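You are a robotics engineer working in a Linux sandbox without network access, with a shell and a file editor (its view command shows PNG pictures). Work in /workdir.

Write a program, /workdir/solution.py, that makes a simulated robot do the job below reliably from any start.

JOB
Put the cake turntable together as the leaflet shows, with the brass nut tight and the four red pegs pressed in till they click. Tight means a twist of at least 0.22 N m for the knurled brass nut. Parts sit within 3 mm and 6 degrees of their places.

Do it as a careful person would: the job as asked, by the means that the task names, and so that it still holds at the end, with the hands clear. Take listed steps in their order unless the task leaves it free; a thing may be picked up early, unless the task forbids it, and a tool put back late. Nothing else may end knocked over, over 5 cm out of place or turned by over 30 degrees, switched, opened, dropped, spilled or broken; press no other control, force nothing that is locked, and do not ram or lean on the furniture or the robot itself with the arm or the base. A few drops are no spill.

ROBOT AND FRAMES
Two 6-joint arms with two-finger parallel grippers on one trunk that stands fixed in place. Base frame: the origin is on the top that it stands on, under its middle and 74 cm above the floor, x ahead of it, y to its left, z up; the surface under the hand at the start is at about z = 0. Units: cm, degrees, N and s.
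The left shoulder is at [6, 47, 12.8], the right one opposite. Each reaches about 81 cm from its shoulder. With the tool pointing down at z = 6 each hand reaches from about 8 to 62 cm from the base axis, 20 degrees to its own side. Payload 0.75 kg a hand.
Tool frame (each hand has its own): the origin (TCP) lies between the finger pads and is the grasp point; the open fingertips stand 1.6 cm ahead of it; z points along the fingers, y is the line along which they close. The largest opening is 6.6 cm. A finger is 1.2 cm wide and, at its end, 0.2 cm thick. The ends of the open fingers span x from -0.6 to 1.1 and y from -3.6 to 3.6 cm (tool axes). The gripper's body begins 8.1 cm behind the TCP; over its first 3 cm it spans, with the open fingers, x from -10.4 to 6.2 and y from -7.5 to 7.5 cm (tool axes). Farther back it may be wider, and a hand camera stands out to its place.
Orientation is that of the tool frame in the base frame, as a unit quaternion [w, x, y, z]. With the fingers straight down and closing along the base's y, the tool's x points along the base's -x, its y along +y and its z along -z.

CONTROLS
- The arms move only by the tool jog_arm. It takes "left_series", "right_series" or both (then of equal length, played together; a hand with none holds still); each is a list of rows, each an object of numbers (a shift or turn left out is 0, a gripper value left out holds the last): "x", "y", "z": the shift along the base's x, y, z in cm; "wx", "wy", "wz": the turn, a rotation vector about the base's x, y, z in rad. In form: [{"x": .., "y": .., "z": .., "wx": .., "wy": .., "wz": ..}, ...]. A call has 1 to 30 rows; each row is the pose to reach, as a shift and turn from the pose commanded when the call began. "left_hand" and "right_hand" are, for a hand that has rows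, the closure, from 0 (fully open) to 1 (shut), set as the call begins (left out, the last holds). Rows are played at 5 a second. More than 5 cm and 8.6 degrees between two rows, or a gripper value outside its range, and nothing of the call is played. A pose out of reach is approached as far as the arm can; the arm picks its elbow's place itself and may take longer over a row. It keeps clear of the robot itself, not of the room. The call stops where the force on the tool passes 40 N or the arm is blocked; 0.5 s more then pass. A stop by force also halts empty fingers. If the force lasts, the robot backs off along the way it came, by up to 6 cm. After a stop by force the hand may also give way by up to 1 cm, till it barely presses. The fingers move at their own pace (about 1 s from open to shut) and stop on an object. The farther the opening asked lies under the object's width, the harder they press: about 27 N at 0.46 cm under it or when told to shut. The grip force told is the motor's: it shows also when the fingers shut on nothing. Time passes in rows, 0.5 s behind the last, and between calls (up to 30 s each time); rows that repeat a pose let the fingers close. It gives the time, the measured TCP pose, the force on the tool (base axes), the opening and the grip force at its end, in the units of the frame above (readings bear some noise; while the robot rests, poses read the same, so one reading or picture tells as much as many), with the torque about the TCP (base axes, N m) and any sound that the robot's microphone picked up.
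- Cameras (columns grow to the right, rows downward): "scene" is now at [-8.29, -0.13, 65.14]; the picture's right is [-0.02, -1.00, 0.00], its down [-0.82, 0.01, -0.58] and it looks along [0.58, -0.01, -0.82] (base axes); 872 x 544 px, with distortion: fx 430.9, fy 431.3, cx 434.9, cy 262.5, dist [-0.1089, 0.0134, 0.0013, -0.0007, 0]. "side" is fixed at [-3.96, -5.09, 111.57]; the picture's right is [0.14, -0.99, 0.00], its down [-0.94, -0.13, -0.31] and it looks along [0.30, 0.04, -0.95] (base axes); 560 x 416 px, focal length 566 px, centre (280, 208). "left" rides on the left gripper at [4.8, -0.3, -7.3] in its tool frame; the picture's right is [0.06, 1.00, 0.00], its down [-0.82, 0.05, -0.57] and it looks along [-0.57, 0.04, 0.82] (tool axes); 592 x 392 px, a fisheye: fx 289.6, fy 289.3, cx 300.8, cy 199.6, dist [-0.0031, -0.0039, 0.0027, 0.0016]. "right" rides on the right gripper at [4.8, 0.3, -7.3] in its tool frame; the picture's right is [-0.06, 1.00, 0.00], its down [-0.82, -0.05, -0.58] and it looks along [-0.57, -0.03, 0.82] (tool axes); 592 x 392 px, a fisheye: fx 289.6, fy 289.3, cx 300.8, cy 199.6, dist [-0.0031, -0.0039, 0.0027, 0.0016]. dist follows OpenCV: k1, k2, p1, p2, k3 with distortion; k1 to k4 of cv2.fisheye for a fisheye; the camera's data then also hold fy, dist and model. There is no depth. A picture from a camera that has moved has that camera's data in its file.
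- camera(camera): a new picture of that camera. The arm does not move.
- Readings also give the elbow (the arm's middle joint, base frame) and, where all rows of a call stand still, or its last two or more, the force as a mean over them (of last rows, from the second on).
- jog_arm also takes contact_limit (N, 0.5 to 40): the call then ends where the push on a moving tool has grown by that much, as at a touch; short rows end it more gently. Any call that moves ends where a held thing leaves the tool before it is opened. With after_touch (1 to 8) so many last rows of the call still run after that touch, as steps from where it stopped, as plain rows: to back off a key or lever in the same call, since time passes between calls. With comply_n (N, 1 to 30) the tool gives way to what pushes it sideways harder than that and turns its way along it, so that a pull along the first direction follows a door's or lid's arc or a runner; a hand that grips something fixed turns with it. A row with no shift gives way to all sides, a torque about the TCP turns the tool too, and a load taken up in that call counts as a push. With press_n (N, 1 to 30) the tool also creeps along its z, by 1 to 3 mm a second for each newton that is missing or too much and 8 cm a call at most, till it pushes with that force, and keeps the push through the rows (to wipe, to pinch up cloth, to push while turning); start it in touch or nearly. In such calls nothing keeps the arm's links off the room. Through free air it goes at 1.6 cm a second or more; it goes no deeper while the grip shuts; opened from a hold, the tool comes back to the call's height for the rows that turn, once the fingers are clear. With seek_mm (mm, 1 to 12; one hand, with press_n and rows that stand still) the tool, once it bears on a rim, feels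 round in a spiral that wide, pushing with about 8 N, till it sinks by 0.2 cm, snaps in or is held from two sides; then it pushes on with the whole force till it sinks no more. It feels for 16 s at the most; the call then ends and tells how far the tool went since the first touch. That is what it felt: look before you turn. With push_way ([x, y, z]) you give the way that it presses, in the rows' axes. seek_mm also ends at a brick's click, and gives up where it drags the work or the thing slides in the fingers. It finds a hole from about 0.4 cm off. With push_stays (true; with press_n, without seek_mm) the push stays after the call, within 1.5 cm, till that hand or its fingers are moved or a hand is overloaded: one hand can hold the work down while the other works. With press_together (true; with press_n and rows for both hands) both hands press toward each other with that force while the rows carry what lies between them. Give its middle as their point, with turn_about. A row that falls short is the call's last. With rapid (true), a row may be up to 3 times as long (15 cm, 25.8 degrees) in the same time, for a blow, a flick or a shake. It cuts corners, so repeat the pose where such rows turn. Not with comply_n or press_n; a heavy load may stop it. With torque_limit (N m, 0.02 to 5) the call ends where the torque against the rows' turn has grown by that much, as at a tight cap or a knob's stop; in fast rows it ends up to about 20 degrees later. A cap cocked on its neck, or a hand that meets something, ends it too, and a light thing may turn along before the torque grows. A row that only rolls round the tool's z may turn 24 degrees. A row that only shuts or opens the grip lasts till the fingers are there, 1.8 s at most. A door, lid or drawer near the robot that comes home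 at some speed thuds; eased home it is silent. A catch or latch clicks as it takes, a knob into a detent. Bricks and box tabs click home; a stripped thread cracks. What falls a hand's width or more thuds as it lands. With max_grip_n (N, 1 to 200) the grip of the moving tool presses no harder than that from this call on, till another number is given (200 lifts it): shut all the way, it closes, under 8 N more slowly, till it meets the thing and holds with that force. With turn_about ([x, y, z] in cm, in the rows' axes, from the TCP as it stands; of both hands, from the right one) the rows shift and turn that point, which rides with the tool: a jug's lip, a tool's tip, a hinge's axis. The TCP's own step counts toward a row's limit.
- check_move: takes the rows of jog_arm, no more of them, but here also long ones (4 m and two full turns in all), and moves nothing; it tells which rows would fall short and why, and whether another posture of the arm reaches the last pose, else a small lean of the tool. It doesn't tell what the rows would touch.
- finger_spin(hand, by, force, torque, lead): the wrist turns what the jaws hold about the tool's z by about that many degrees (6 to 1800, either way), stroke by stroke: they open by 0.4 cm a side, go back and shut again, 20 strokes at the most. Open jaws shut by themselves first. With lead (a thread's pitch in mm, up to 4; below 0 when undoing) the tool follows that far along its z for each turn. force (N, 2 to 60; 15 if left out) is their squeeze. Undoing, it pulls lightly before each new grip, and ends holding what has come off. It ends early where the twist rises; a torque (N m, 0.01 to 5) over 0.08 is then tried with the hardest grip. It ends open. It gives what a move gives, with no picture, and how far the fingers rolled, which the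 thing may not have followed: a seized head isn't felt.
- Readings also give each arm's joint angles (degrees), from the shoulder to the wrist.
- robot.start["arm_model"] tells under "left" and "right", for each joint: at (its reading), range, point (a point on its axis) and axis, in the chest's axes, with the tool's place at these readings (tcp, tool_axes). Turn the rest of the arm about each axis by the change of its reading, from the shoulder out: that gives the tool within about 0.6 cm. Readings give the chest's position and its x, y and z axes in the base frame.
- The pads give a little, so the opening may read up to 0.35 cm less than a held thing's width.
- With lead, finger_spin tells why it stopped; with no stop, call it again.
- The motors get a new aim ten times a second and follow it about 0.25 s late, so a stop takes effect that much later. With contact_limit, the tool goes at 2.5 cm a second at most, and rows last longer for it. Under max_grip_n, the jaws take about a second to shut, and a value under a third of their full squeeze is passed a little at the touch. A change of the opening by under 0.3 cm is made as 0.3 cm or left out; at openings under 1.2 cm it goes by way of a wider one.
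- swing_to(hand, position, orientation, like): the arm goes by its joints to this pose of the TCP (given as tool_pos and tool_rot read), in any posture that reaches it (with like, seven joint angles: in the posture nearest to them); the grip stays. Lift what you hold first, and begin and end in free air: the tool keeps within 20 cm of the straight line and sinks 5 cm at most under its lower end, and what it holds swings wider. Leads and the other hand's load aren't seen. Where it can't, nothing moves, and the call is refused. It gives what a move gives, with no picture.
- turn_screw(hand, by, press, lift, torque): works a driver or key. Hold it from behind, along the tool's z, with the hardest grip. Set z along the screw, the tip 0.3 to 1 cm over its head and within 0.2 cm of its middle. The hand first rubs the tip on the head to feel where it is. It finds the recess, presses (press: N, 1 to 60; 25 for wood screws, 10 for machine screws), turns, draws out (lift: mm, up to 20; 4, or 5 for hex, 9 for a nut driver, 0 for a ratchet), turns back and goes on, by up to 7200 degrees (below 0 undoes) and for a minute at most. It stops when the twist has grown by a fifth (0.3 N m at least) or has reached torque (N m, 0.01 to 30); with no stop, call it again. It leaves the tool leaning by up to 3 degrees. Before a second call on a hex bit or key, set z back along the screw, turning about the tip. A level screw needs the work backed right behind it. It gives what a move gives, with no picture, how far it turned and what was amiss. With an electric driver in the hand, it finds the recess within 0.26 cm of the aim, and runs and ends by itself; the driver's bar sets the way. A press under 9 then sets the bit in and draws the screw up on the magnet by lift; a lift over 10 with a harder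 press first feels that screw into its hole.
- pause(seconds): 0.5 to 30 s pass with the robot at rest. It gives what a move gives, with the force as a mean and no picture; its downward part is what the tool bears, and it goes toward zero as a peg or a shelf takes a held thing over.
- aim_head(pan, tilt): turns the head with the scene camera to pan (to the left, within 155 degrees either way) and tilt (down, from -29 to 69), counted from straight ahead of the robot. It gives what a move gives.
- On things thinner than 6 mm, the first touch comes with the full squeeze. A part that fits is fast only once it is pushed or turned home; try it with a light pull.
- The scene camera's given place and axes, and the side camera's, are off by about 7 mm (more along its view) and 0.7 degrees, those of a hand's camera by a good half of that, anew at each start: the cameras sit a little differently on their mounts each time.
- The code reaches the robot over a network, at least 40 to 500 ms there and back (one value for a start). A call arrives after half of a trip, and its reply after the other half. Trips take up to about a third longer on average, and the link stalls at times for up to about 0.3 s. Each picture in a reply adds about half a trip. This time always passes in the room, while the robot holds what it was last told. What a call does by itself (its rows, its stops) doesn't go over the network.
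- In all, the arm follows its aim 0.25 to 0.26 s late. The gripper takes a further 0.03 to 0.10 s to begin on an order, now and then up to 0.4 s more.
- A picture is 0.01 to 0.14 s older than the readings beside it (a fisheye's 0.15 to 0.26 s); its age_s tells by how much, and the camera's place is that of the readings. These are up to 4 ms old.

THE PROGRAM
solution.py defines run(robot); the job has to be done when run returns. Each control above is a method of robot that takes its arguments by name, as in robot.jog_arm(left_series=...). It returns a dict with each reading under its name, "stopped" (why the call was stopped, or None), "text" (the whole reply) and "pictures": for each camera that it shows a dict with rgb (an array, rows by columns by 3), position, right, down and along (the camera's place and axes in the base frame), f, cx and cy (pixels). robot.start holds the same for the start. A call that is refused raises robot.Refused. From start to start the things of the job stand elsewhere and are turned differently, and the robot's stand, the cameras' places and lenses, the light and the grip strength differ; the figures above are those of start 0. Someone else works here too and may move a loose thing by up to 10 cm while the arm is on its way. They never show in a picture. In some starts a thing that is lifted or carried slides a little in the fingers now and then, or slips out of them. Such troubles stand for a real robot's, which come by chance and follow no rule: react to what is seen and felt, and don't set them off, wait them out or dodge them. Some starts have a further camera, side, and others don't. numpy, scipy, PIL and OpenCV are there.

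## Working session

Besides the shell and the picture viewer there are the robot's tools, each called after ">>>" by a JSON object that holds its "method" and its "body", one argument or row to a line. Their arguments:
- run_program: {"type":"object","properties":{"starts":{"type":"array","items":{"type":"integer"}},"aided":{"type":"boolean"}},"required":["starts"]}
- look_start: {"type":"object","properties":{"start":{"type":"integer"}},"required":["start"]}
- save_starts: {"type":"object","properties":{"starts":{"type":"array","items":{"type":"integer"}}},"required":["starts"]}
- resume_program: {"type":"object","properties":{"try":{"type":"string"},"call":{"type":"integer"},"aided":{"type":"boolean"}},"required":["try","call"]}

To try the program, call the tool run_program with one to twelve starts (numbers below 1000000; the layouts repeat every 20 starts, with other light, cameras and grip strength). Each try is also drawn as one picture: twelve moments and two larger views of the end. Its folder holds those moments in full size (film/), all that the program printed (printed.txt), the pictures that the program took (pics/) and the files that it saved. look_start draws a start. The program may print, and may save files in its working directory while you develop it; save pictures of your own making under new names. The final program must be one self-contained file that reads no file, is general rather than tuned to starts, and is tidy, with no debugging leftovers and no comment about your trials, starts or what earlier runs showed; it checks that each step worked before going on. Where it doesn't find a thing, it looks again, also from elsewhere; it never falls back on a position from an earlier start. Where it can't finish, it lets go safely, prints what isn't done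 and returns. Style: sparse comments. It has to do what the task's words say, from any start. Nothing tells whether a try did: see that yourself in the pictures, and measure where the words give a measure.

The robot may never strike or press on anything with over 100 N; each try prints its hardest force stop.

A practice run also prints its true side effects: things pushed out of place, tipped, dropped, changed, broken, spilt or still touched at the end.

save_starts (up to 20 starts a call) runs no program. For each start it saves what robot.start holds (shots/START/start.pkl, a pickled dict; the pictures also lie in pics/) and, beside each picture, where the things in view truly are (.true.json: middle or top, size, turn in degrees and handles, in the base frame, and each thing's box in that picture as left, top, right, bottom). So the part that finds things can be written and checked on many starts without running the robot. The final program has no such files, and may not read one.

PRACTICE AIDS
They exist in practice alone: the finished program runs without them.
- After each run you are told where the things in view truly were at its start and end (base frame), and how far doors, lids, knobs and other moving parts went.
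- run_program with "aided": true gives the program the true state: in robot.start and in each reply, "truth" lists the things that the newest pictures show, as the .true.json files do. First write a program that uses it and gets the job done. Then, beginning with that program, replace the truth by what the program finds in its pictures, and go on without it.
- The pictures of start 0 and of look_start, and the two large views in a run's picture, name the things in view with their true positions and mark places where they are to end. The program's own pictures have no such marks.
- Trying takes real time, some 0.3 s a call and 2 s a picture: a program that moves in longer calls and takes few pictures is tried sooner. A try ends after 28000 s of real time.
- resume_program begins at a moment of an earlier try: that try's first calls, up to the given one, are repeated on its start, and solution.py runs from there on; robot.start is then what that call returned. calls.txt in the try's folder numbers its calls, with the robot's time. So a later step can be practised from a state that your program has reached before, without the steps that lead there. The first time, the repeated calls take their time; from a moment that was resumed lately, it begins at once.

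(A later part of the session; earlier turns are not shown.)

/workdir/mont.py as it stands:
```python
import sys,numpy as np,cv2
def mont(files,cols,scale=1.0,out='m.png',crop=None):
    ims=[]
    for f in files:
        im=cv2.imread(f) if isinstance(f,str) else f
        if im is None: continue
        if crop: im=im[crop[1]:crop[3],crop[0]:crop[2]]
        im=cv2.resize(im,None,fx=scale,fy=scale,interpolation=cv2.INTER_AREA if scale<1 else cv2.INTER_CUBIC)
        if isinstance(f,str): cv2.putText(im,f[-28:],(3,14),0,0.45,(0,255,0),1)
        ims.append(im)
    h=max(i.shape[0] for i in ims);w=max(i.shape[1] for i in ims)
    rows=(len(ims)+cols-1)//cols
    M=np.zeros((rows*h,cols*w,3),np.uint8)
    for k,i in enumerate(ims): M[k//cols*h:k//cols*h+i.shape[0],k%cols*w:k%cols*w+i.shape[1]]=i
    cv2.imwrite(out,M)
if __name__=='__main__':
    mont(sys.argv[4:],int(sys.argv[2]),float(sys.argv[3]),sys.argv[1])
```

```bash
cd /workdir; cat runs/003_start3/printed.txt | head -20; cat > kin.py <<'E'
import numpy as np
from scipy.spatial.transform import Rotation as Rot
def q2m(q): return Rot.from_quat([q[1],q[2],q[3],q[0]]).as_matrix()
class Kin:
    def __init__(s,start,side):
        m=start['arm_model'][side]; I=[0,1,3,4,5,6]; s.I=I
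        s.at=np.radians(np.array(m['at'])[I]); s.pt=np.array(m['point'])[I]+np.array(start['chest position']); s.ax=np.array(m['axis'])[I]
        s.ax/=np.linalg.norm(s.ax,axis=1)[:,None]
        s.tcp=np.array(m['tcp'])+np.array(start['chest position']); s.R0=Rot.from_matrix(np.array(m['tool_axes']).T).as_matrix()
    def fk(s,q):
        R=np.eye(3);t=np.zeros(3);A=[];P=[]
        for i in range(6):
            a=R@s.ax[i];p=R@s.pt[i]+t;A.append(a);P.append(p)
            Q=Rot.from_rotvec(a*(q[i]-s.at[i])).as_matrix()
            R=Q@R;t=Q@(t-p)+p
        p=R@s.tcp+t
        J=np.array([np.r_[np.cross(a,p-o),a] for a,o in zip(A,P)]).T
        return p,R@s.R0,J
    def ik(s,p,R,q):
        q=q.copy()
        for _ in range(30):
            a,B,J=s.fk(q); e=np.r_[p-a,Rot.from_matrix(R@B.T).as_rotvec()]
            q+=np.clip(np.linalg.solve(J,e),-.3,.3)
            if abs(e).max()<1e-6: break
        return q
E
python3 - <<'E'
import pickle,numpy as np
from kin import *
np.set_printoptions(precision=2,suppress=True,linewidth=200)
L=pickle.load(open('runs/003_start3/log.pkl','rb'))
K=Kin(L[0]['r'],'left')
prev=None
for e in L[1:]:
    if e['kind']!='move' or e['side']!='left': continue
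    r=e['r']; q=np.radians(np.array(r['left_joint angles'])[K.I])
    p=np.array(r['left_tool_pos']);R=q2m(r['left_tool_rot'])
    qm=K.ik(p,R,q); qc=K.ik(e['p'],e['R'],q)
    if e['tag'] in('step0','step2','dither','rest') or (e['tag']=='rand' and np.random.rand()<.4):
        print(e['tag'],e['p'],p-e['p'],'dq',np.degrees(qm-qc),'mv',np.degrees(qc-prev),r['left_contact_force'])
    prev=qc
E
```

```text
step0 [36.2  8.  16. ] [-0.16  0.17 -0.43] dq [ 0.04 -0.18  1.12 -0.03 -0.53  0.15] mv [-0.18  0.29 -0.48 -0.    0.19 -0.18] [-3.3, 3.0, -0.7]
step0 [36.4  8.  16. ] [-0.3   0.15 -0.25] dq [ 0.15 -0.44  1.2   0.04 -0.44  0.26] mv [-0.18  0.29 -0.48 -0.    0.19 -0.18] [-5.7, 7.9, -3.2]
step0 [36.6  8.  16. ] [-0.2   0.23 -0.03] dq [ 0.02 -0.73  1.26  0.   -0.53  0.13] mv [-0.18  0.3  -0.49 -0.    0.19 -0.18] [-6.0, 9.2, -5.0]
step0 [36.8  8.  16. ] [-0.22  0.23  0.05] dq [ 0.04 -0.9   1.39 -0.02 -0.65  0.16] mv [-0.18  0.3  -0.5  -0.    0.2  -0.18] [-8.1, 9.4, -3.8]
step0 [37.  8. 16.] [-0.24  0.17  0.16] dq [ 0.09 -0.69  0.84  0.   -0.15  0.21] mv [-0.18  0.3  -0.5  -0.    0.2  -0.18] [-8.0, 10.2, -4.3]
step0 [37.2  8.  16. ] [-0.24  0.12  0.16] dq [ 0.17 -0.66  0.79 -0.09 -0.2   0.4 ] mv [-0.18  0.31 -0.51 -0.    0.2  -0.18] [-8.0, 10.2, -4.1]
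step0 [37.4  8.  16. ] [-0.25  0.13  0.24] dq [ 0.17 -0.7   0.7  -0.09 -0.08  0.4 ] mv [-0.18  0.31 -0.52 -0.    0.21 -0.18] [-8.0, 10.3, -4.0]
step0 [37.6  8.  16. ] [-0.25  0.25  0.22] dq [ 0.08 -0.93  1.14 -0.09 -0.28  0.31] mv [-0.18  0.31 -0.52 -0.    0.21 -0.18] [-8.1, 10.2, -4.0]
step0 [37.4  8.  16. ] [-0.05  0.23  0.22] dq [-0.09 -0.58  0.55 -0.09 -0.04  0.14] mv [ 0.18 -0.31  0.52  0.   -0.21  0.18] [-4.3, 4.5, -0.6]
step0 [37.2  8.  16. ] [0.12 0.17 0.22] dq [-0.19 -0.2  -0.08 -0.09  0.21  0.04] mv [ 0.18 -0.31  0.52  0.   -0.21  0.18] [1.4, -0.6, 0.7]
step0 [37.  8. 16.] [0.09 0.11 0.05] dq [-0.14  0.14 -0.33 -0.05  0.44  0.09] mv [ 0.18 -0.31  0.51  0.   -0.2   0.18] [4.1, -4.7, 3.3]
step0 [36.8  8.  16. ] [ 0.12  0.16 -0.25] dq [-0.22  0.37 -0.13 -0.02  0.34  0.01] mv [ 0.18 -0.3   0.5   0.   -0.2   0.18] [7.1, -7.8, 2.7]
step0 [36.6  8.  16. ] [ 0.08  0.18 -0.58] dq [-0.18  0.63  0.07 -0.05  0.29 -0.07] mv [ 0.18 -0.3   0.5   0.   -0.2   0.18] [9.6, -10.0, 2.5]
step0 [36.4  8.  16. ] [ 0.02  0.18 -0.8 ] dq [-0.12  0.9   0.05 -0.07  0.45 -0.  ] mv [ 0.18 -0.3   0.49  0.   -0.19  0.18] [10.3, -13.0, 1.5]
step0 [36.2  8.  16. ] [ 0.07  0.17 -0.75] dq [-0.19  0.91 -0.07 -0.    0.46 -0.07] mv [ 0.18 -0.29  0.48  0.   -0.19  0.18] [10.3, -12.7, 1.8]
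step0 [36.  8. 16.] [ 0.04  0.19 -0.8 ] dq [-0.17  0.84  0.16  0.    0.31 -0.06] mv [ 0.18 -0.29  0.48  0.   -0.19  0.18] [10.3, -12.3, 3.2]
step0 [35.8  8.  16. ] [ 0.08  0.07 -0.87] dq [-0.09  1.07 -0.08 -0.08  0.25  0.03] mv [ 0.19 -0.29  0.47  0.   -0.18  0.18] [9.9, -12.9, 1.9]
step0 [35.6  8.  16. ] [ 0.02  0.16 -0.78] dq [-0.1   0.8   0.18 -0.08  0.25  0.13] mv [ 0.19 -0.28  0.46  0.   -0.18  0.19] [10.4, -14.0, 2.7]
step0 [35.4  8.  16. ] [ 0.1   0.16 -0.91] dq [-0.18  0.93  0.23 -0.07  0.08  0.06] mv [ 0.19 -0.28  0.46  0.   -0.18  0.19] [9.5, -14.1, 2.2]
step0 [35.2  8.  16. ] [ 0.04  0.2  -0.93] dq [-0.12  0.85  0.4  -0.14  0.08  0.11] mv [ 0.19 -0.28  0.45  0.   -0.17  0.19] [9.3, -12.0, 1.7]
step0 [35.  8. 16.] [-0.01  0.11 -0.86] dq [-0.04  0.87  0.25 -0.06  0.13  0.19] mv [ 0.19 -0.28  0.45  0.   -0.17  0.19] [10.0, -12.8, 1.9]
step0 [34.8  8.  16. ] [ 0.06  0.25 -0.87] dq [-0.21  0.71  0.53 -0.06  0.01  0.02] mv [ 0.19 -0.27  0.44  0.   -0.17  0.19] [9.7, -13.2, 2.2]
step0 [34.6  8.  16. ] [ 0.1   0.17 -0.89] dq [-0.16  0.98  0.12 -0.13  0.23 -0.04] mv [ 0.19 -0.27  0.44  0.   -0.17  0.19] [10.0, -12.9, 2.2]
step0 [34.4  8.  16. ] [ 0.1  0.2 -0.8] dq [-0.19  0.91  0.06 -0.12  0.35 -0.06] mv [ 0.19 -0.27  0.43  0.   -0.16  0.19] [9.5, -12.7, 3.1]
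step0 [34.6  8.  16. ] [-0.1   0.2  -0.78] dq [-0.02  0.57  0.58 -0.05  0.09  0.1 ] mv [-0.19  0.27 -0.43 -0.    0.16 -0.19] [1.8, -1.9, -2.4]
step0 [34.8  8.  16. ] [-0.2   0.11 -0.58] dq [ 0.09  0.3   0.63  0.05 -0.03  0.2 ] mv [-0.19  0.27 -0.44 -0.    0.17 -0.19] [-3.4, 3.5, -3.5]
step0 [35.  8. 16.] [-0.22  0.1  -0.42] dq [ 0.14  0.02  0.78  0.   -0.22  0.25] mv [-0.19  0.27 -0.44 -0.    0.17 -0.19] [-3.5, 4.6, -3.5]
step0 [35.2  8.  16. ] [-0.2   0.19 -0.26] dq [ 0.06 -0.27  0.94 -0.02 -0.25  0.18] mv [-0.19  0.28 -0.45 -0.    0.17 -0.19] [-4.3, 5.8, -3.4]
step0 [35.4  8.  16. ] [-0.18  0.2  -0.1 ] dq [ 0.06 -0.54  1.06 -0.07 -0.44  0.17] mv [-0.19  0.28 -0.45 -0.    0.17 -0.19] [-6.0, 8.9, -3.9]
step0 [35.6  8.  16. ] [-0.3   0.15  0.15] dq [ 0.22 -0.89  1.17 -0.11 -0.5   0.34] mv [-0.19  0.28 -0.46 -0.    0.18 -0.19] [-7.0, 10.0, -3.4]
step0 [35.8  8.  16. ] [-0.23  0.24  0.18] dq [ 0.06 -1.04  1.36 -0.04 -0.63  0.18] mv [-0.19  0.28 -0.46 -0.    0.18 -0.19] [-8.2, 9.9, -3.5]
step0 [36.  8. 16.] [-0.18  0.19  0.15] dq [ 0.05 -0.88  1.16 -0.04 -0.6   0.05] mv [-0.19  0.29 -0.47 -0.    0.18 -0.18] [-7.4, 9.8, -3.4]
step2 [36.   8.  16.2] [-0.13  0.03 -1.06] dq [ 0.1   0.77  0.76 -0.01 -0.39  0.22] mv [ 0.   -0.01 -0.37 -0.    0.38  0.  ] [0.5, -1.8, -5.5]
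step2 [36.   8.  16.4] [-0.15  0.06 -1.21] dq [ 0.09  0.82  0.97  0.01 -0.49  0.21] mv [ 0.   -0.01 -0.37 -0.    0.38  0.  ] [2.4, -3.7, -3.9]
step2 [36.   8.  16.6] [-0.15  0.12 -1.26] dq [ 0.08  0.77  1.15 -0.06 -0.52  0.19] mv [ 0.   -0.   -0.38 -0.    0.38  0.  ] [0.7, -2.1, -4.0]
step2 [36.   8.  16.8] [-0.2   0.13 -1.25] dq [ 0.08  0.72  1.21  0.03 -0.47  0.19] mv [ 0.    0.   -0.38  0.    0.38  0.  ] [3.2, -3.6, -3.9]
step2 [36.  8. 17.] [-0.16  0.09 -1.16] dq [ 0.08  0.7   1.07  0.01 -0.47  0.08] mv [ 0.    0.   -0.39  0.    0.38  0.  ] [0.2, -1.1, -5.1]
step2 [36.   8.  17.2] [-0.19  0.15 -1.27] dq [ 0.06  0.67  1.34  0.03 -0.54  0.06] mv [ 0.    0.01 -0.39  0.    0.39  0.  ] [1.4, -1.5, -4.4]
step2 [36.   8.  17.4] [-0.1   0.1  -0.99] dq [ 0.04  0.47  1.13 -0.03 -0.61  0.03] mv [ 0.    0.01 -0.4   0.    0.39  0.  ] [-1.1, 0.2, -3.7]
step2 [36.   8.  17.6] [-0.12  0.13 -1.05] dq [ 0.02  0.5   1.19 -0.01 -0.54  0.02] mv [ 0.    0.01 -0.41  0.    0.39  0.  ] [-0.9, 0.0, -4.5]
step2 [36.   8.  17.4] [-0.11  0.13 -0.81] dq [ 0.01  0.53  0.68 -0.01 -0.07  0.13] mv [-0.   -0.01  0.41 -0.   -0.39 -0.  ] [5.1, -6.8, 0.8]
step2 [36.   8.  17.2] [-0.06  0.09 -0.58] dq [ 0.01  0.42  0.42 -0.05 -0.02  0.13] mv [-0.   -0.01  0.4  -0.   -0.39 -0.  ] [7.8, -9.3, 2.5]
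step2 [36.  8. 17.] [-0.04  0.06 -0.54] dq [-0.04  0.36  0.44  0.08 -0.16  0.07] mv [-0.   -0.01  0.39 -0.   -0.39 -0.  ] [7.9, -10.9, 3.8]
step2 [36.   8.  16.8] [-0.04  0.05 -0.49] dq [-0.    0.46  0.18  0.01  0.09  0.11] mv [-0.   -0.    0.39 -0.   -0.38 -0.  ] [8.1, -10.5, 3.4]
step2 [36.   8.  16.6] [-0.01  0.05 -0.43] dq [-0.06  0.43  0.11  0.08  0.1   0.05] mv [-0.   -0.    0.38 -0.   -0.38 -0.  ] [6.6, -9.6, 3.2]
step2 [36.   8.  16.4] [-0.05  0.09 -0.46] dq [-0.02  0.38  0.25  0.01  0.1   0.09] mv [-0.    0.    0.38  0.   -0.38 -0.  ] [7.1, -9.8, 3.6]
step2 [36.   8.  16.2] [-0.01  0.02 -0.29] dq [-0.    0.44 -0.16 -0.01  0.3   0.11] mv [-0.    0.01  0.37  0.   -0.38 -0.  ] [7.2, -8.7, 3.2]
step2 [36.  8. 16.] [-0.03  0.1  -0.5 ] dq [-0.04  0.27  0.51 -0.01 -0.21  0.07] mv [-0.    0.01  0.37  0.   -0.38 -0.  ] [7.4, -9.8, 3.3]
step2 [36.   8.  15.8] [-0.03  0.08 -0.5 ] dq [-0.03  0.32  0.44 -0.01 -0.18  0.09] mv [-0.    0.01  0.36  0.   -0.37 -0.  ] [6.6, -9.1, 3.0]
step2 [36.   8.  15.6] [-0.04  0.07 -0.37] dq [-0.01  0.31  0.19 -0.01  0.07  0.1 ] mv [-0.    0.01  0.36  0.   -0.37 -0.  ] [6.6, -9.1, 2.5]
step2 [36.   8.  15.4] [-0.02  0.04 -0.21] dq [-0.04  0.31 -0.11  0.06  0.28  0.08] mv [-0.    0.02  0.35  0.   -0.37 -0.  ] [5.0, -6.4, 1.6]
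step2 [36.   8.  15.2] [-0.02  0.07 -0.15] dq [-0.06  0.25 -0.12  0.06  0.35  0.06] mv [-0.    0.02  0.35  0.   -0.37 -0.  ] [6.3, -7.2, 2.6]
step2 [36.  8. 15.] [-0.01  0.02 -0.17] dq [-0.02  0.23 -0.05  0.04  0.14  0.09] mv [-0.    0.02  0.34  0.   -0.37 -0.  ] [4.7, -6.6, 3.1]
step2 [36.   8.  14.8] [-0.07  0.12 -0.29] dq [-0.05  0.11  0.37  0.06 -0.    0.06] mv [-0.    0.03  0.34  0.   -0.37 -0.  ] [6.9, -8.0, 2.2]
step2 [36.   8.  14.6] [-0.1   0.15 -0.4 ] dq [-0.08  0.09  0.61  0.15 -0.15  0.03] mv [-0.    0.03  0.34  0.   -0.36 -0.  ] [6.4, -8.3, 2.1]
step2 [36.   8.  14.4] [-0.12  0.19 -0.37] dq [-0.09 -0.    0.72  0.15 -0.16  0.02] mv [-0.    0.03  0.33  0.   -0.36 -0.  ] [7.7, -9.3, 1.2]
step2 [36.   8.  14.6] [-0.13  0.2  -0.57] dq [-0.08 -0.    1.1   0.15 -0.54  0.02] mv [ 0.   -0.03 -0.33 -0.    0.36  0.  ] [3.4, -5.9, -1.3]
step2 [36.   8.  14.8] [-0.19  0.25 -0.75] dq [-0.01 -0.01  1.45  0.01 -0.71  0.1 ] mv [ 0.   -0.03 -0.34 -0.    0.36  0.  ] [-1.2, 0.3, -3.3]
step2 [36.  8. 15.] [-0.2   0.3  -0.83] dq [-0.01  0.09  1.45 -0.03 -0.55  0.1 ] mv [ 0.   -0.03 -0.34 -0.    0.37  0.  ] [-1.3, 1.4, -4.2]
step2 [36.   8.  15.2] [-0.23  0.32 -0.91] dq [-0.    0.01  1.72 -0.03 -0.75  0.12] mv [ 0.   -0.02 -0.34 -0.    0.37  0.  ] [0.2, 1.2, -4.1]
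step2 [36.   8.  15.4] [-0.22  0.3  -0.97] dq [ 0.    0.06  1.76 -0.03 -0.84  0.12] mv [ 0.   -0.02 -0.35 -0.    0.37  0.  ] [0.0, 0.7, -3.5]
step2 [36.   8.  15.6] [-0.24  0.28 -0.93] dq [ 0.04  0.05  1.7  -0.03 -0.77  0.15] mv [ 0.   -0.02 -0.35 -0.    0.37  0.  ] [-1.5, 1.2, -5.6]
step2 [36.   8.  15.8] [-0.18  0.25 -0.71] dq [-0.02 -0.06  1.45  0.01 -0.66  0.1 ] mv [ 0.   -0.01 -0.36 -0.    0.37  0.  ] [-1.0, 3.3, -3.7]
step2 [36.  8. 16.] [-0.18  0.23 -0.68] dq [-0.   -0.03  1.36  0.01 -0.59  0.11] mv [ 0.   -0.01 -0.36 -0.    0.37  0.  ] [-1.8, 2.8, -5.0]
rand [36.82  6.62 14.35] [-0.11  0.38  0.06] dq [-0.25 -0.7   1.07  0.23 -0.11 -0.04] mv [  0.22   3.97  -3.47  -0.01  -0.5  -19.12] [-6.8, 10.5, -3.2]
rest [36.82  6.62 14.35] [-0.11  0.35  0.07] dq [-0.24 -0.78  1.19  0.24 -0.31 -0.02] mv [-0. -0.  0. -0.  0. -0.] [-7.4, 9.0, -2.2]
rand [38.14  5.2  16.83] [-0.18  0.31 -0.08] dq [-0.14 -1.1   2.08  0.25 -0.91 -0.46] mv [  2.18  14.15 -23.12   0.01   8.98   9.1 ] [-8.1, 10.5, -4.1]
rest [38.18  8.25 15.28] [ 0.06  0.09 -0.93] dq [-0.18  1.02  0.07  0.16  0.12 -0.07] mv [-0.  0. -0. -0.  0. -0.] [10.2, -11.4, 0.5]
rand [33.81  9.33 16.09] [-0.12  0.   -0.75] dq [ 0.01  0.69  0.36  0.24 -0.1   0.13] mv [ 2.8  -5.3   9.61 -0.   -4.31 -0.35] [7.8, -10.6, 2.2]
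rest [33.81  9.33 16.09] [-0.11  0.13 -0.85] dq [-0.02  0.51  0.83  0.08 -0.38  0.11] mv [-0.  0. -0.  0.  0. -0.] [7.6, -10.3, 1.9]
rest [33.5  10.   17.03] [-0.05  0.06 -0.85] dq [-0.07  1.08 -0.03  0.17  0.48  0.14] mv [ 0. -0.  0. -0. -0.  0.] [1.4, -1.9, -4.2]
rand [38.26  5.35 15.41] [-0.26  0.07 -0.04] dq [ 0.12 -0.65  1.22  0.16 -0.57  0.33] mv [ -1.14  16.19 -23.67  -0.     7.48  -4.7 ] [-8.1, 10.9, -3.8]
rand [35.7   9.78 15.03] [-0.3  -0.11 -0.82] dq [ 0.21  0.64  0.56  0.37 -0.29  0.15] mv [ -0.83 -12.62  21.91  -0.    -9.29  -4.76] [8.6, -10.5, 1.4]
rand [35.43  6.19 14.53] [-0.21  0.24  0.18] dq [ 0.04 -0.91  1.17 -0.03 -0.42  0.04] mv [ 2.79  6.21 -9.2   0.01  2.98 23.92] [-7.7, 10.7, -2.9]
rest [34.79  9.03 14.92] [-0.22  0.06 -0.71] dq [ 0.27  0.46  0.63 -0.23 -0.17  0.1 ] mv [ 0. -0.  0. -0.  0.  0.] [8.8, -11.0, 1.4]
rand [35.64 10.73 16.  ] [-0.15 -0.02 -0.66] dq [ 0.2   0.55  0.4  -0.1  -0.13  0.45] mv [ -4.04  -8.85  15.29  -0.01  -6.43 -24.12] [8.6, -10.8, 1.8]
rand [36.72 10.97 17.62] [-0.12  0.28  0.02] dq [-0.08 -0.46  0.68 -0.07  0.03 -0.09] mv [-1.2   0.95 -4.58  0.    3.63  0.2 ] [-5.1, 6.9, -3.6]
rand [37.55  7.98 16.11] [-0.1   0.34  0.25] dq [-0.12 -0.85  0.93 -0.1  -0.14 -0.3 ] mv [ 1.49  6.71 -8.02  0.01  1.31 14.52] [-7.4, 10.7, -3.9]
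rest [37.55  7.98 16.11] [-0.05  0.26  0.24] dq [-0.1  -0.62  0.57 -0.1  -0.01 -0.17] mv [-0.  0. -0. -0.  0.  0.] [-7.3, 10.4, -2.9]
rand [35.49  9.41 16.76] [-0.09 -0.17 -0.56] dq [ 0.27  1.19 -0.82 -0.16  0.86  0.02] mv [ 0.85 -5.7   8.06  0.   -2.36  6.7 ] [9.2, -10.9, 2.8]
rand [33.09 10.18 17.73] [ 0.   -0.07 -0.53] dq [ 0.23  0.98 -0.48 -0.41  0.57  0.6 ] mv [ 0.01 -2.19  3.01 -0.   -0.82 -0.42] [9.8, -10.7, 2.5]
rand [33.89 10.84 17.4 ] [-0.14 -0.16 -0.48] dq [ 0.31  0.78 -0.26 -0.12  0.35  0.52] mv [-1.3  -0.05  0.7  -0.   -0.65 -6.69] [8.2, -10.4, 2.5]
rest [33.89 10.84 17.4 ] [-0.15 -0.15 -0.49] dq [ 0.31  0.75 -0.2  -0.12  0.31  0.4 ] mv [-0.  0.  0. -0. -0. -0.] [8.2, -10.3, 2.0]
rand [33.24  9.39 16.41] [-0.03  0.05 -0.6 ] dq [-0.17  0.76 -0.02  0.4   0.32  0.02] mv [  0.5   -3.87   4.93  -0.02  -1.04 -35.6 ] [8.3, -11.4, 1.9]
rand [37.32  5.1  16.93] [-0.2   0.09  0.06] dq [ 0.07 -0.51  0.77  0.09 -0.19 -0.54] mv [ -0.85  14.69 -25.3    0.01  10.6   18.53] [-8.7, 10.5, -3.7]
rest [37.32  5.1  16.93] [-0.16  0.05  0.11] dq [ 0.07 -0.49  0.64  0.07 -0.24 -0.54] mv [ 0.  0. -0.  0.  0.  0.] [-7.7, 10.9, -4.4]
rand [33.75  6.73 16.31] [ 0.19  0.13 -0.9 ] dq [-0.27  1.08 -0.04 -0.01  0.2  -0.6 ] mv [ 0.58 -1.7   4.87  0.01 -3.18 13.71] [9.3, -14.3, 3.3]
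rest [33.75  6.73 16.31] [ 0.17  0.14 -0.88] dq [-0.22  0.98  0.08 -0.1   0.11 -0.43] mv [-0.  0. -0.  0.  0. -0.] [8.0, -12.7, 1.9]
rand [37.86  8.36 15.24] [-0.21  0.28  0.28] dq [-0.08 -0.86  0.9   0.16 -0.05  0.3 ] mv [ -4.94   2.86  -2.67  -0.01  -0.18 -10.59] [-7.4, 9.2, -3.0]
rand [36.32  8.56 17.25] [ 0.05  0.09 -0.67] dq [-0.21  0.66  0.21  0.23  0.02 -0.16] mv [ 1.58 -2.16  4.31 -0.   -2.15 -7.38] [10.0, -13.1, 2.4]
rand [35.44 10.46 14.36] [-0.13 -0.03 -0.64] dq [ 0.2   0.98 -0.33 -0.13  0.62 -0.17] mv [-0.6  -4.16 12.22  0.01 -8.08 26.49] [9.0, -11.2, 0.3]
rest [35.44 10.46 14.36] [-0.04  0.06 -0.58] dq [ 0.08  0.71 -0.01 -0.2   0.26 -0.17] mv [ 0.  0. -0. -0.  0.  0.] [7.2, -9.4, 1.2]
rand [33.47  8.92 15.19] [-0.13  0.09 -1.08] dq [ 0.11  0.87  0.7  -0.12 -0.3  -0.18] mv [ 2.73 -1.01 -0.22  0.01  1.23 16.24] [2.1, -3.3, -4.3]
dither [35.28  7.58 15.96] [-0.13  0.21 -0.65] dq [-0.    0.14  1.01 -0.04 -0.33 -0.  ] mv [ 0. -0.  0. -0. -0. -0.] [7.9, -10.4, 1.6]
dither [38.86  9.65 15.31] [-0.29  0.28  0.12] dq [-0.   -0.62  0.81  0.11  0.21 -0.01] mv [-0.  0. -0.  0.  0. -0.] [-3.0, 3.0, -0.6]
dither [34.62 10.18 17.37] [ 0.03  0.22 -0.29] dq [-0.16  0.19  0.26 -0.08  0.21 -0.04] mv [ 0.  0. -0. -0.  0.  0.] [5.0, -6.4, 2.5]
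dither [36.06  7.07 17.78] [0.01 0.16 0.09] dq [-0.03 -0.22  0.19 -0.23  0.14  0.19] mv [-0. -0.  0. -0.  0. -0.] [3.9, -5.4, 4.1]
dither [34.9   6.1  17.37] [-0.15  0.25 -0.56] dq [ 0.03  0.1   0.91 -0.15  0.01  0.37] mv [-0. -0.  0. -0. -0.  0.] [0.4, -0.5, -2.1]
dither [37.87  9.01 17.65] [-0.2   0.2  -0.35] dq [ 0.04 -0.11  0.86 -0.02 -0.01  0.26] mv [ 0.  0. -0.  0.  0.  0.] [5.0, -5.7, 2.7]
dither [38.55  9.49 17.3 ] [-0.11  0.36 -0.33] dq [-0.22 -0.4   1.29  0.12 -0.33  0.01] mv [ 0. -0.  0.  0. -0.  0.] [-3.6, 3.0, -3.1]
dither [34.48  5.85 16.61] [ 0.01  0.21 -0.33] dq [-0.12  0.    0.63 -0.07 -0.13 -0.  ] mv [-0.  0. -0.  0. -0. -0.] [-1.9, 3.9, -2.4]
dither [37.29  6.   15.62] [-0.16  0.13 -0.64] dq [ 0.04  0.26  0.78  0.04 -0.15  0.38] mv [-0. -0.  0.  0. -0.  0.] [2.4, -1.7, -0.1]
dither [38.46  8.37 16.28] [-0.06  0.27 -0.02] dq [-0.19 -0.28  0.52  0.12  0.16  0.04] mv [ 0.  0.  0. -0. -0.  0.] [-5.6, 6.5, -2.2]
dither [34.16  8.16 16.08] [-0.09  0.5  -0.32] dq [-0.28 -0.42  1.29  0.03 -0.14 -0.16] mv [ 0.  0. -0.  0.  0.  0.] [-0.2, 0.7, -1.3]
dither [33.53 10.89 16.26] [-0.21  0.31 -0.17] dq [-0.02 -0.32  0.81 -0.    0.08  0.1 ] mv [ 0. -0.  0. -0. -0.  0.] [-2.6, 3.6, -2.7]
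```

```bash
cd /workdir; python3 - <<'E'
import pickle,numpy as np,cv2
from mont import mont
L=pickle.load(open('runs/003_start3/log.pkl','rb'))
P=[e for e in L if e['kind']=='pic']
ims=[]
for i,e in enumerate(P):
    im=e['pic']['rgb'][:,:,::-1].copy(); cv2.putText(im,f"{i} {e['tag']}",(5,20),0,.6,(0,255,0),2); ims.append(im)
print(len(P))
mont(ims[:12],3,1.05,'m1.png'); mont(ims[12:],4,0.82,'m2.png')
E
```

```text
28
```

View /workdir/m1.png

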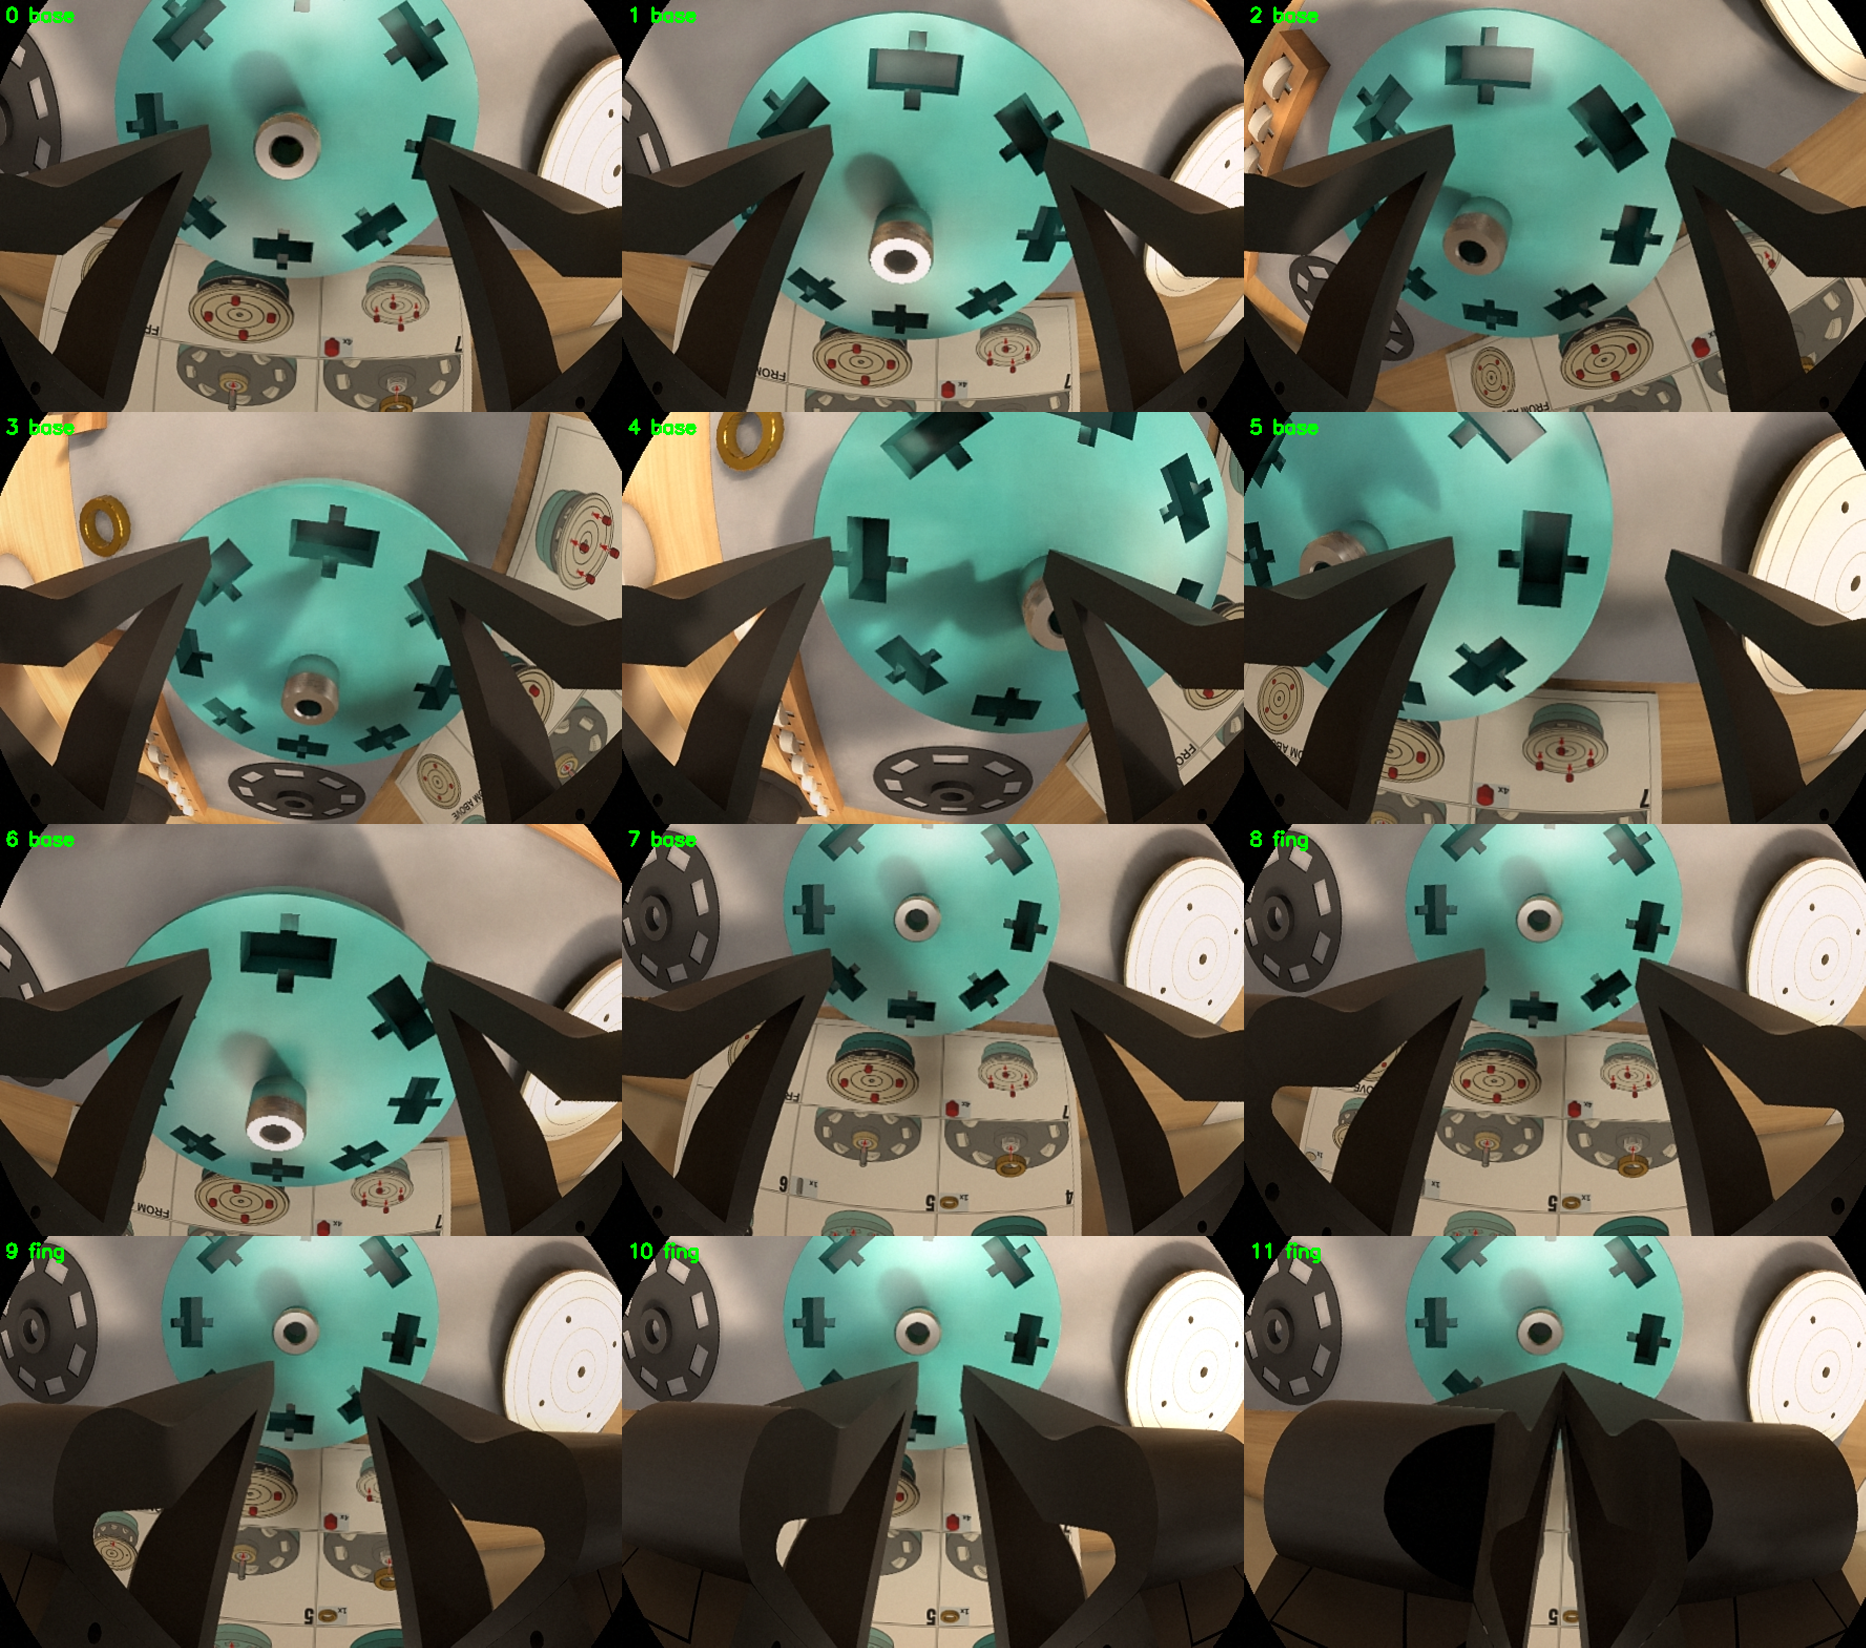

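View /workdir/m2.png

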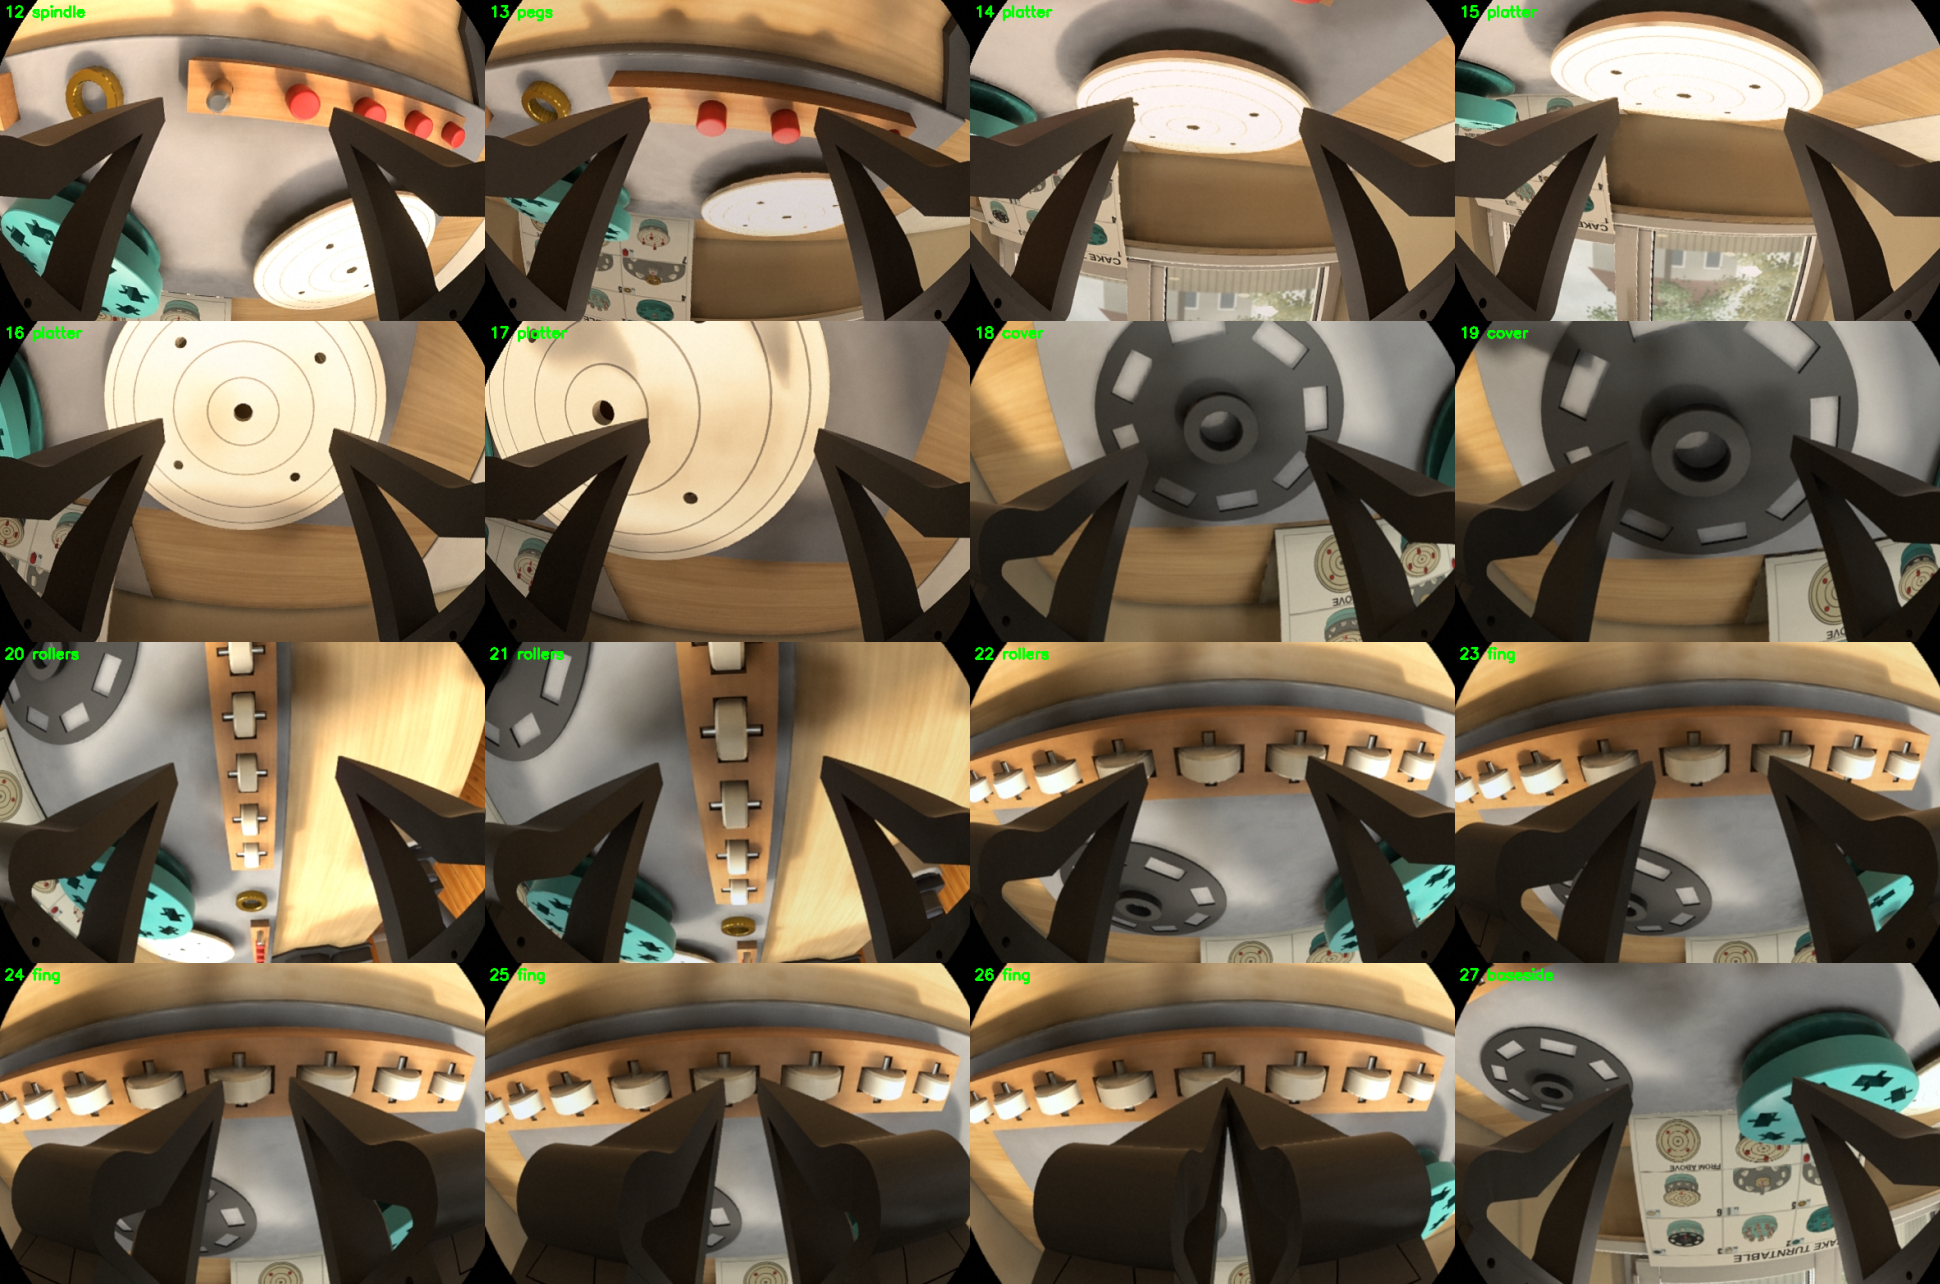

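```bash
cd /workdir; cat > vis0.py <<'E'
import numpy as np, cv2, pickle
from scipy.spatial.transform import Rotation as Rot
from scipy import ndimage
from scipy.optimize import least_squares
np.set_printoptions(precision=2,suppress=True,linewidth=200)
def q2m(q): return Rot.from_quat([q[1],q[2],q[3],q[0]]).as_matrix()
def rz(a): return Rot.from_euler('z',a,degrees=True).as_matrix()
def rv(v): return Rot.from_rotvec(v).as_matrix()
class Cam:
    def __init__(s,p):
        s.rgb=p['rgb']; s.img=p['rgb'].astype(np.float32)
        s.o=np.array(p['position'],float); s.R=Rot.from_matrix(np.array([p['right'],p['down'],p['along']]).T).as_matrix()
        s.f=np.array([p['f'],p.get('fy',p['f'])]); s.c=np.array([p['cx'],p['cy']]); s.model=p.get('model'); s.k=np.array(p.get('dist',[0]*5))
    def pc(s,X):
        x,y,z=X[...,0],X[...,1],X[...,2];k=s.k
        if s.model=='fisheye':
            r=np.hypot(x,y)+1e-12; t=np.arctan2(r,z); t2=t*t
            g=t*(1+t2*(k[0]+t2*(k[1]+t2*(k[2]+t2*k[3]))))/r
            u=np.stack([x*g,y*g],-1)
        else:
            x=x/z;y=y/z;r2=x*x+y*y;g=1+r2*(k[0]+r2*(k[1]+r2*k[4]))
            u=np.stack([x*g+2*k[2]*x*y+k[3]*(r2+2*x*x),y*g+k[2]*(r2+2*y*y)+2*k[3]*x*y],-1)
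        return u*s.f+s.c
    def proj(s,P): return s.pc((np.asarray(P,float)-s.o)@s.R)
    def rayc(s,uv):
        uv=np.asarray(uv,float); u=(uv-s.c)/s.f
        if s.model=='fisheye':
            d=np.linalg.norm(u,axis=-1)+1e-12;t=d.copy();k=s.k
            for _ in range(6): t2=t*t;t=d/(1+t2*(k[0]+t2*(k[1]+t2*(k[2]+t2*k[3]))))
            return np.concatenate([u*(np.sin(t)/d)[...,None],np.cos(t)[...,None]],-1)
        X=np.concatenate([u,np.ones(u.shape[:-1]+(1,))],-1)
        for _ in range(12): X[...,:2]+=(uv-s.pc(X))/s.f
        return X/np.linalg.norm(X,axis=-1,keepdims=True)
    def onplane(s,uv,z):
        d=s.rayc(uv)@s.R.T; return s.o+d*((z-s.o[2])/d[...,2])[...,None]
    def top(s,c,z,half,ppc=30):
        g=np.arange(-half*ppc,half*ppc)/ppc
        P=np.stack(np.broadcast_arrays(c[0]-g[:,None],c[1]-g[None,:],z),-1)
        uv=s.proj(P).astype(np.float32)
        return cv2.remap(s.rgb,uv[...,0],uv[...,1],cv2.INTER_CUBIC)
def pics(run): return [e for e in pickle.load(open(run+'/log.pkl','rb')) if e['kind']=='pic']
def save(n,im): cv2.imwrite(n,np.ascontiguousarray(im[:,:,::-1]))
E
python3 - <<'E'
from vis0 import *
P=pics('runs/003_start3')
ims=[Cam(P[i]['pic']).top([37.2,3],7.0,12,28) for i in (1,2)]
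save('m1.png',np.hstack(ims))
for i in (0,20):
    e=P[i];c=Cam(e['pic']);s=e['side'];R=q2m(e['r'][s+'_tool_rot']);print(R.T@(c.o-e['r'][s+'_tool_pos']),(R.T@c.R).round(3).tolist(),c.f,c.c,c.k, e['r'][s+'_opening'])
print([ (e['tag'],e['r'][e['side']+'_opening']) for e in P if e['tag']=='fing'])
E
```

```text
[ 4.74 -0.23 -7.2 ] [[0.062, -0.817, -0.574], [0.998, 0.051, 0.035], [0.001, -0.575, 0.818]] [289.6 289.3] [300.8 199.6] [-0. -0.  0.  0.] 6.6
[ 4.75  0.22 -7.26] [[-0.056, -0.818, -0.572], [0.998, -0.045, -0.033], [0.001, -0.573, 0.82]] [289.6 289.3] [300.8 199.6] [-0. -0.  0.  0.] 6.6
[('fing', 4.6), ('fing', 2.6), ('fing', 1.3), ('fing', 0.0), ('fing', 4.6), ('fing', 2.6), ('fing', 1.3), ('fing', 0.0)]
```

View /workdir/m1.png

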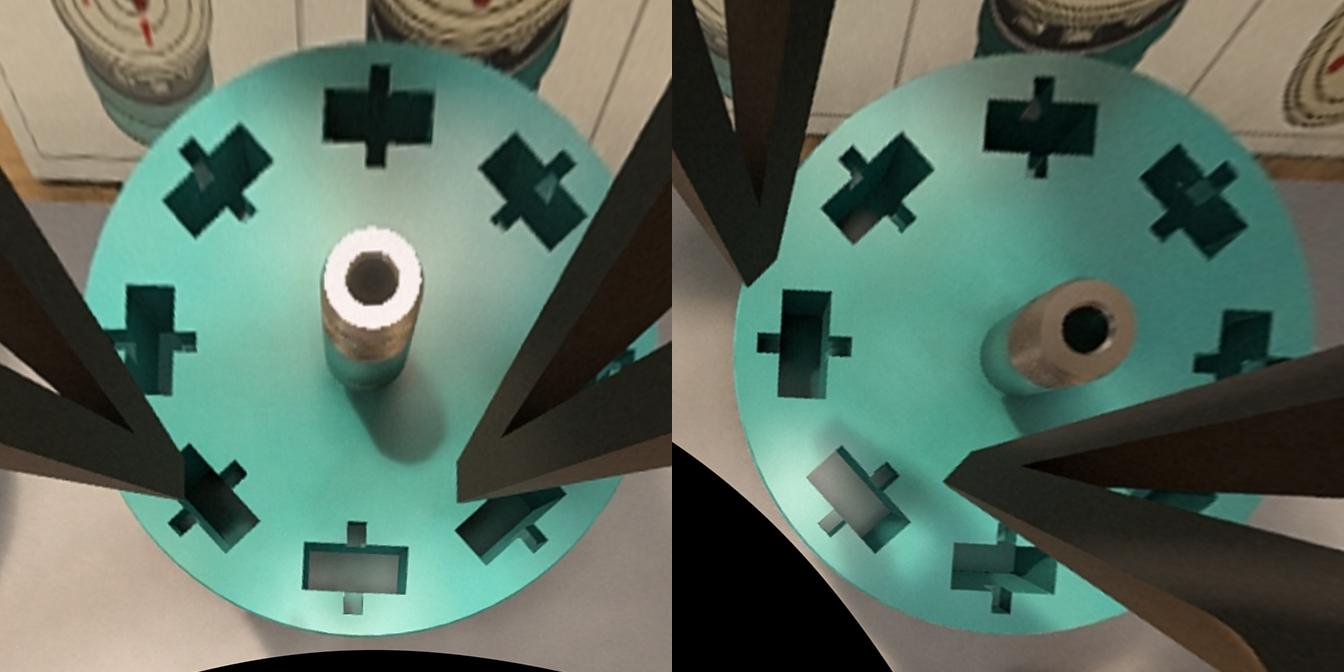

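```bash
cd /workdir; python3 - <<'E'
from vis0 import *
P=pics('runs/003_start3')
def crop(i,x0,y0,w=70,h=60,k=6,g=0.6):
    im=P[i]['pic']['rgb'][y0:y0+h,x0:x0+w]; im=(255*(im/255.)**g).astype(np.uint8)
    im=cv2.resize(im,None,fx=k,fy=k,interpolation=cv2.INTER_CUBIC)
    for x in range((x0+9)//10*10,x0+w,10): cv2.putText(im,str(x),(int((x-x0+.5)*k)-12,12),0,.4,(255,0,0),1); cv2.line(im,(int((x-x0+.5)*k),14),(int((x-x0+.5)*k),22),(255,0,0))
    for y in range((y0+9)//10*10,y0+h,10): cv2.putText(im,str(y),(0,int((y-y0+.5)*k)+4),0,.4,(255,0,0),1); cv2.line(im,(26,int((y-y0+.5)*k)),(34,int((y-y0+.5)*k)),(255,0,0))
    return im
save('m1.png',np.vstack([np.hstack([crop(6,155,105),crop(6,385,115),crop(10,265,105)]),np.hstack([crop(21,170,135),crop(21,395,128),crop(25,270,128)])]))
E
```

```text
(no output)
```

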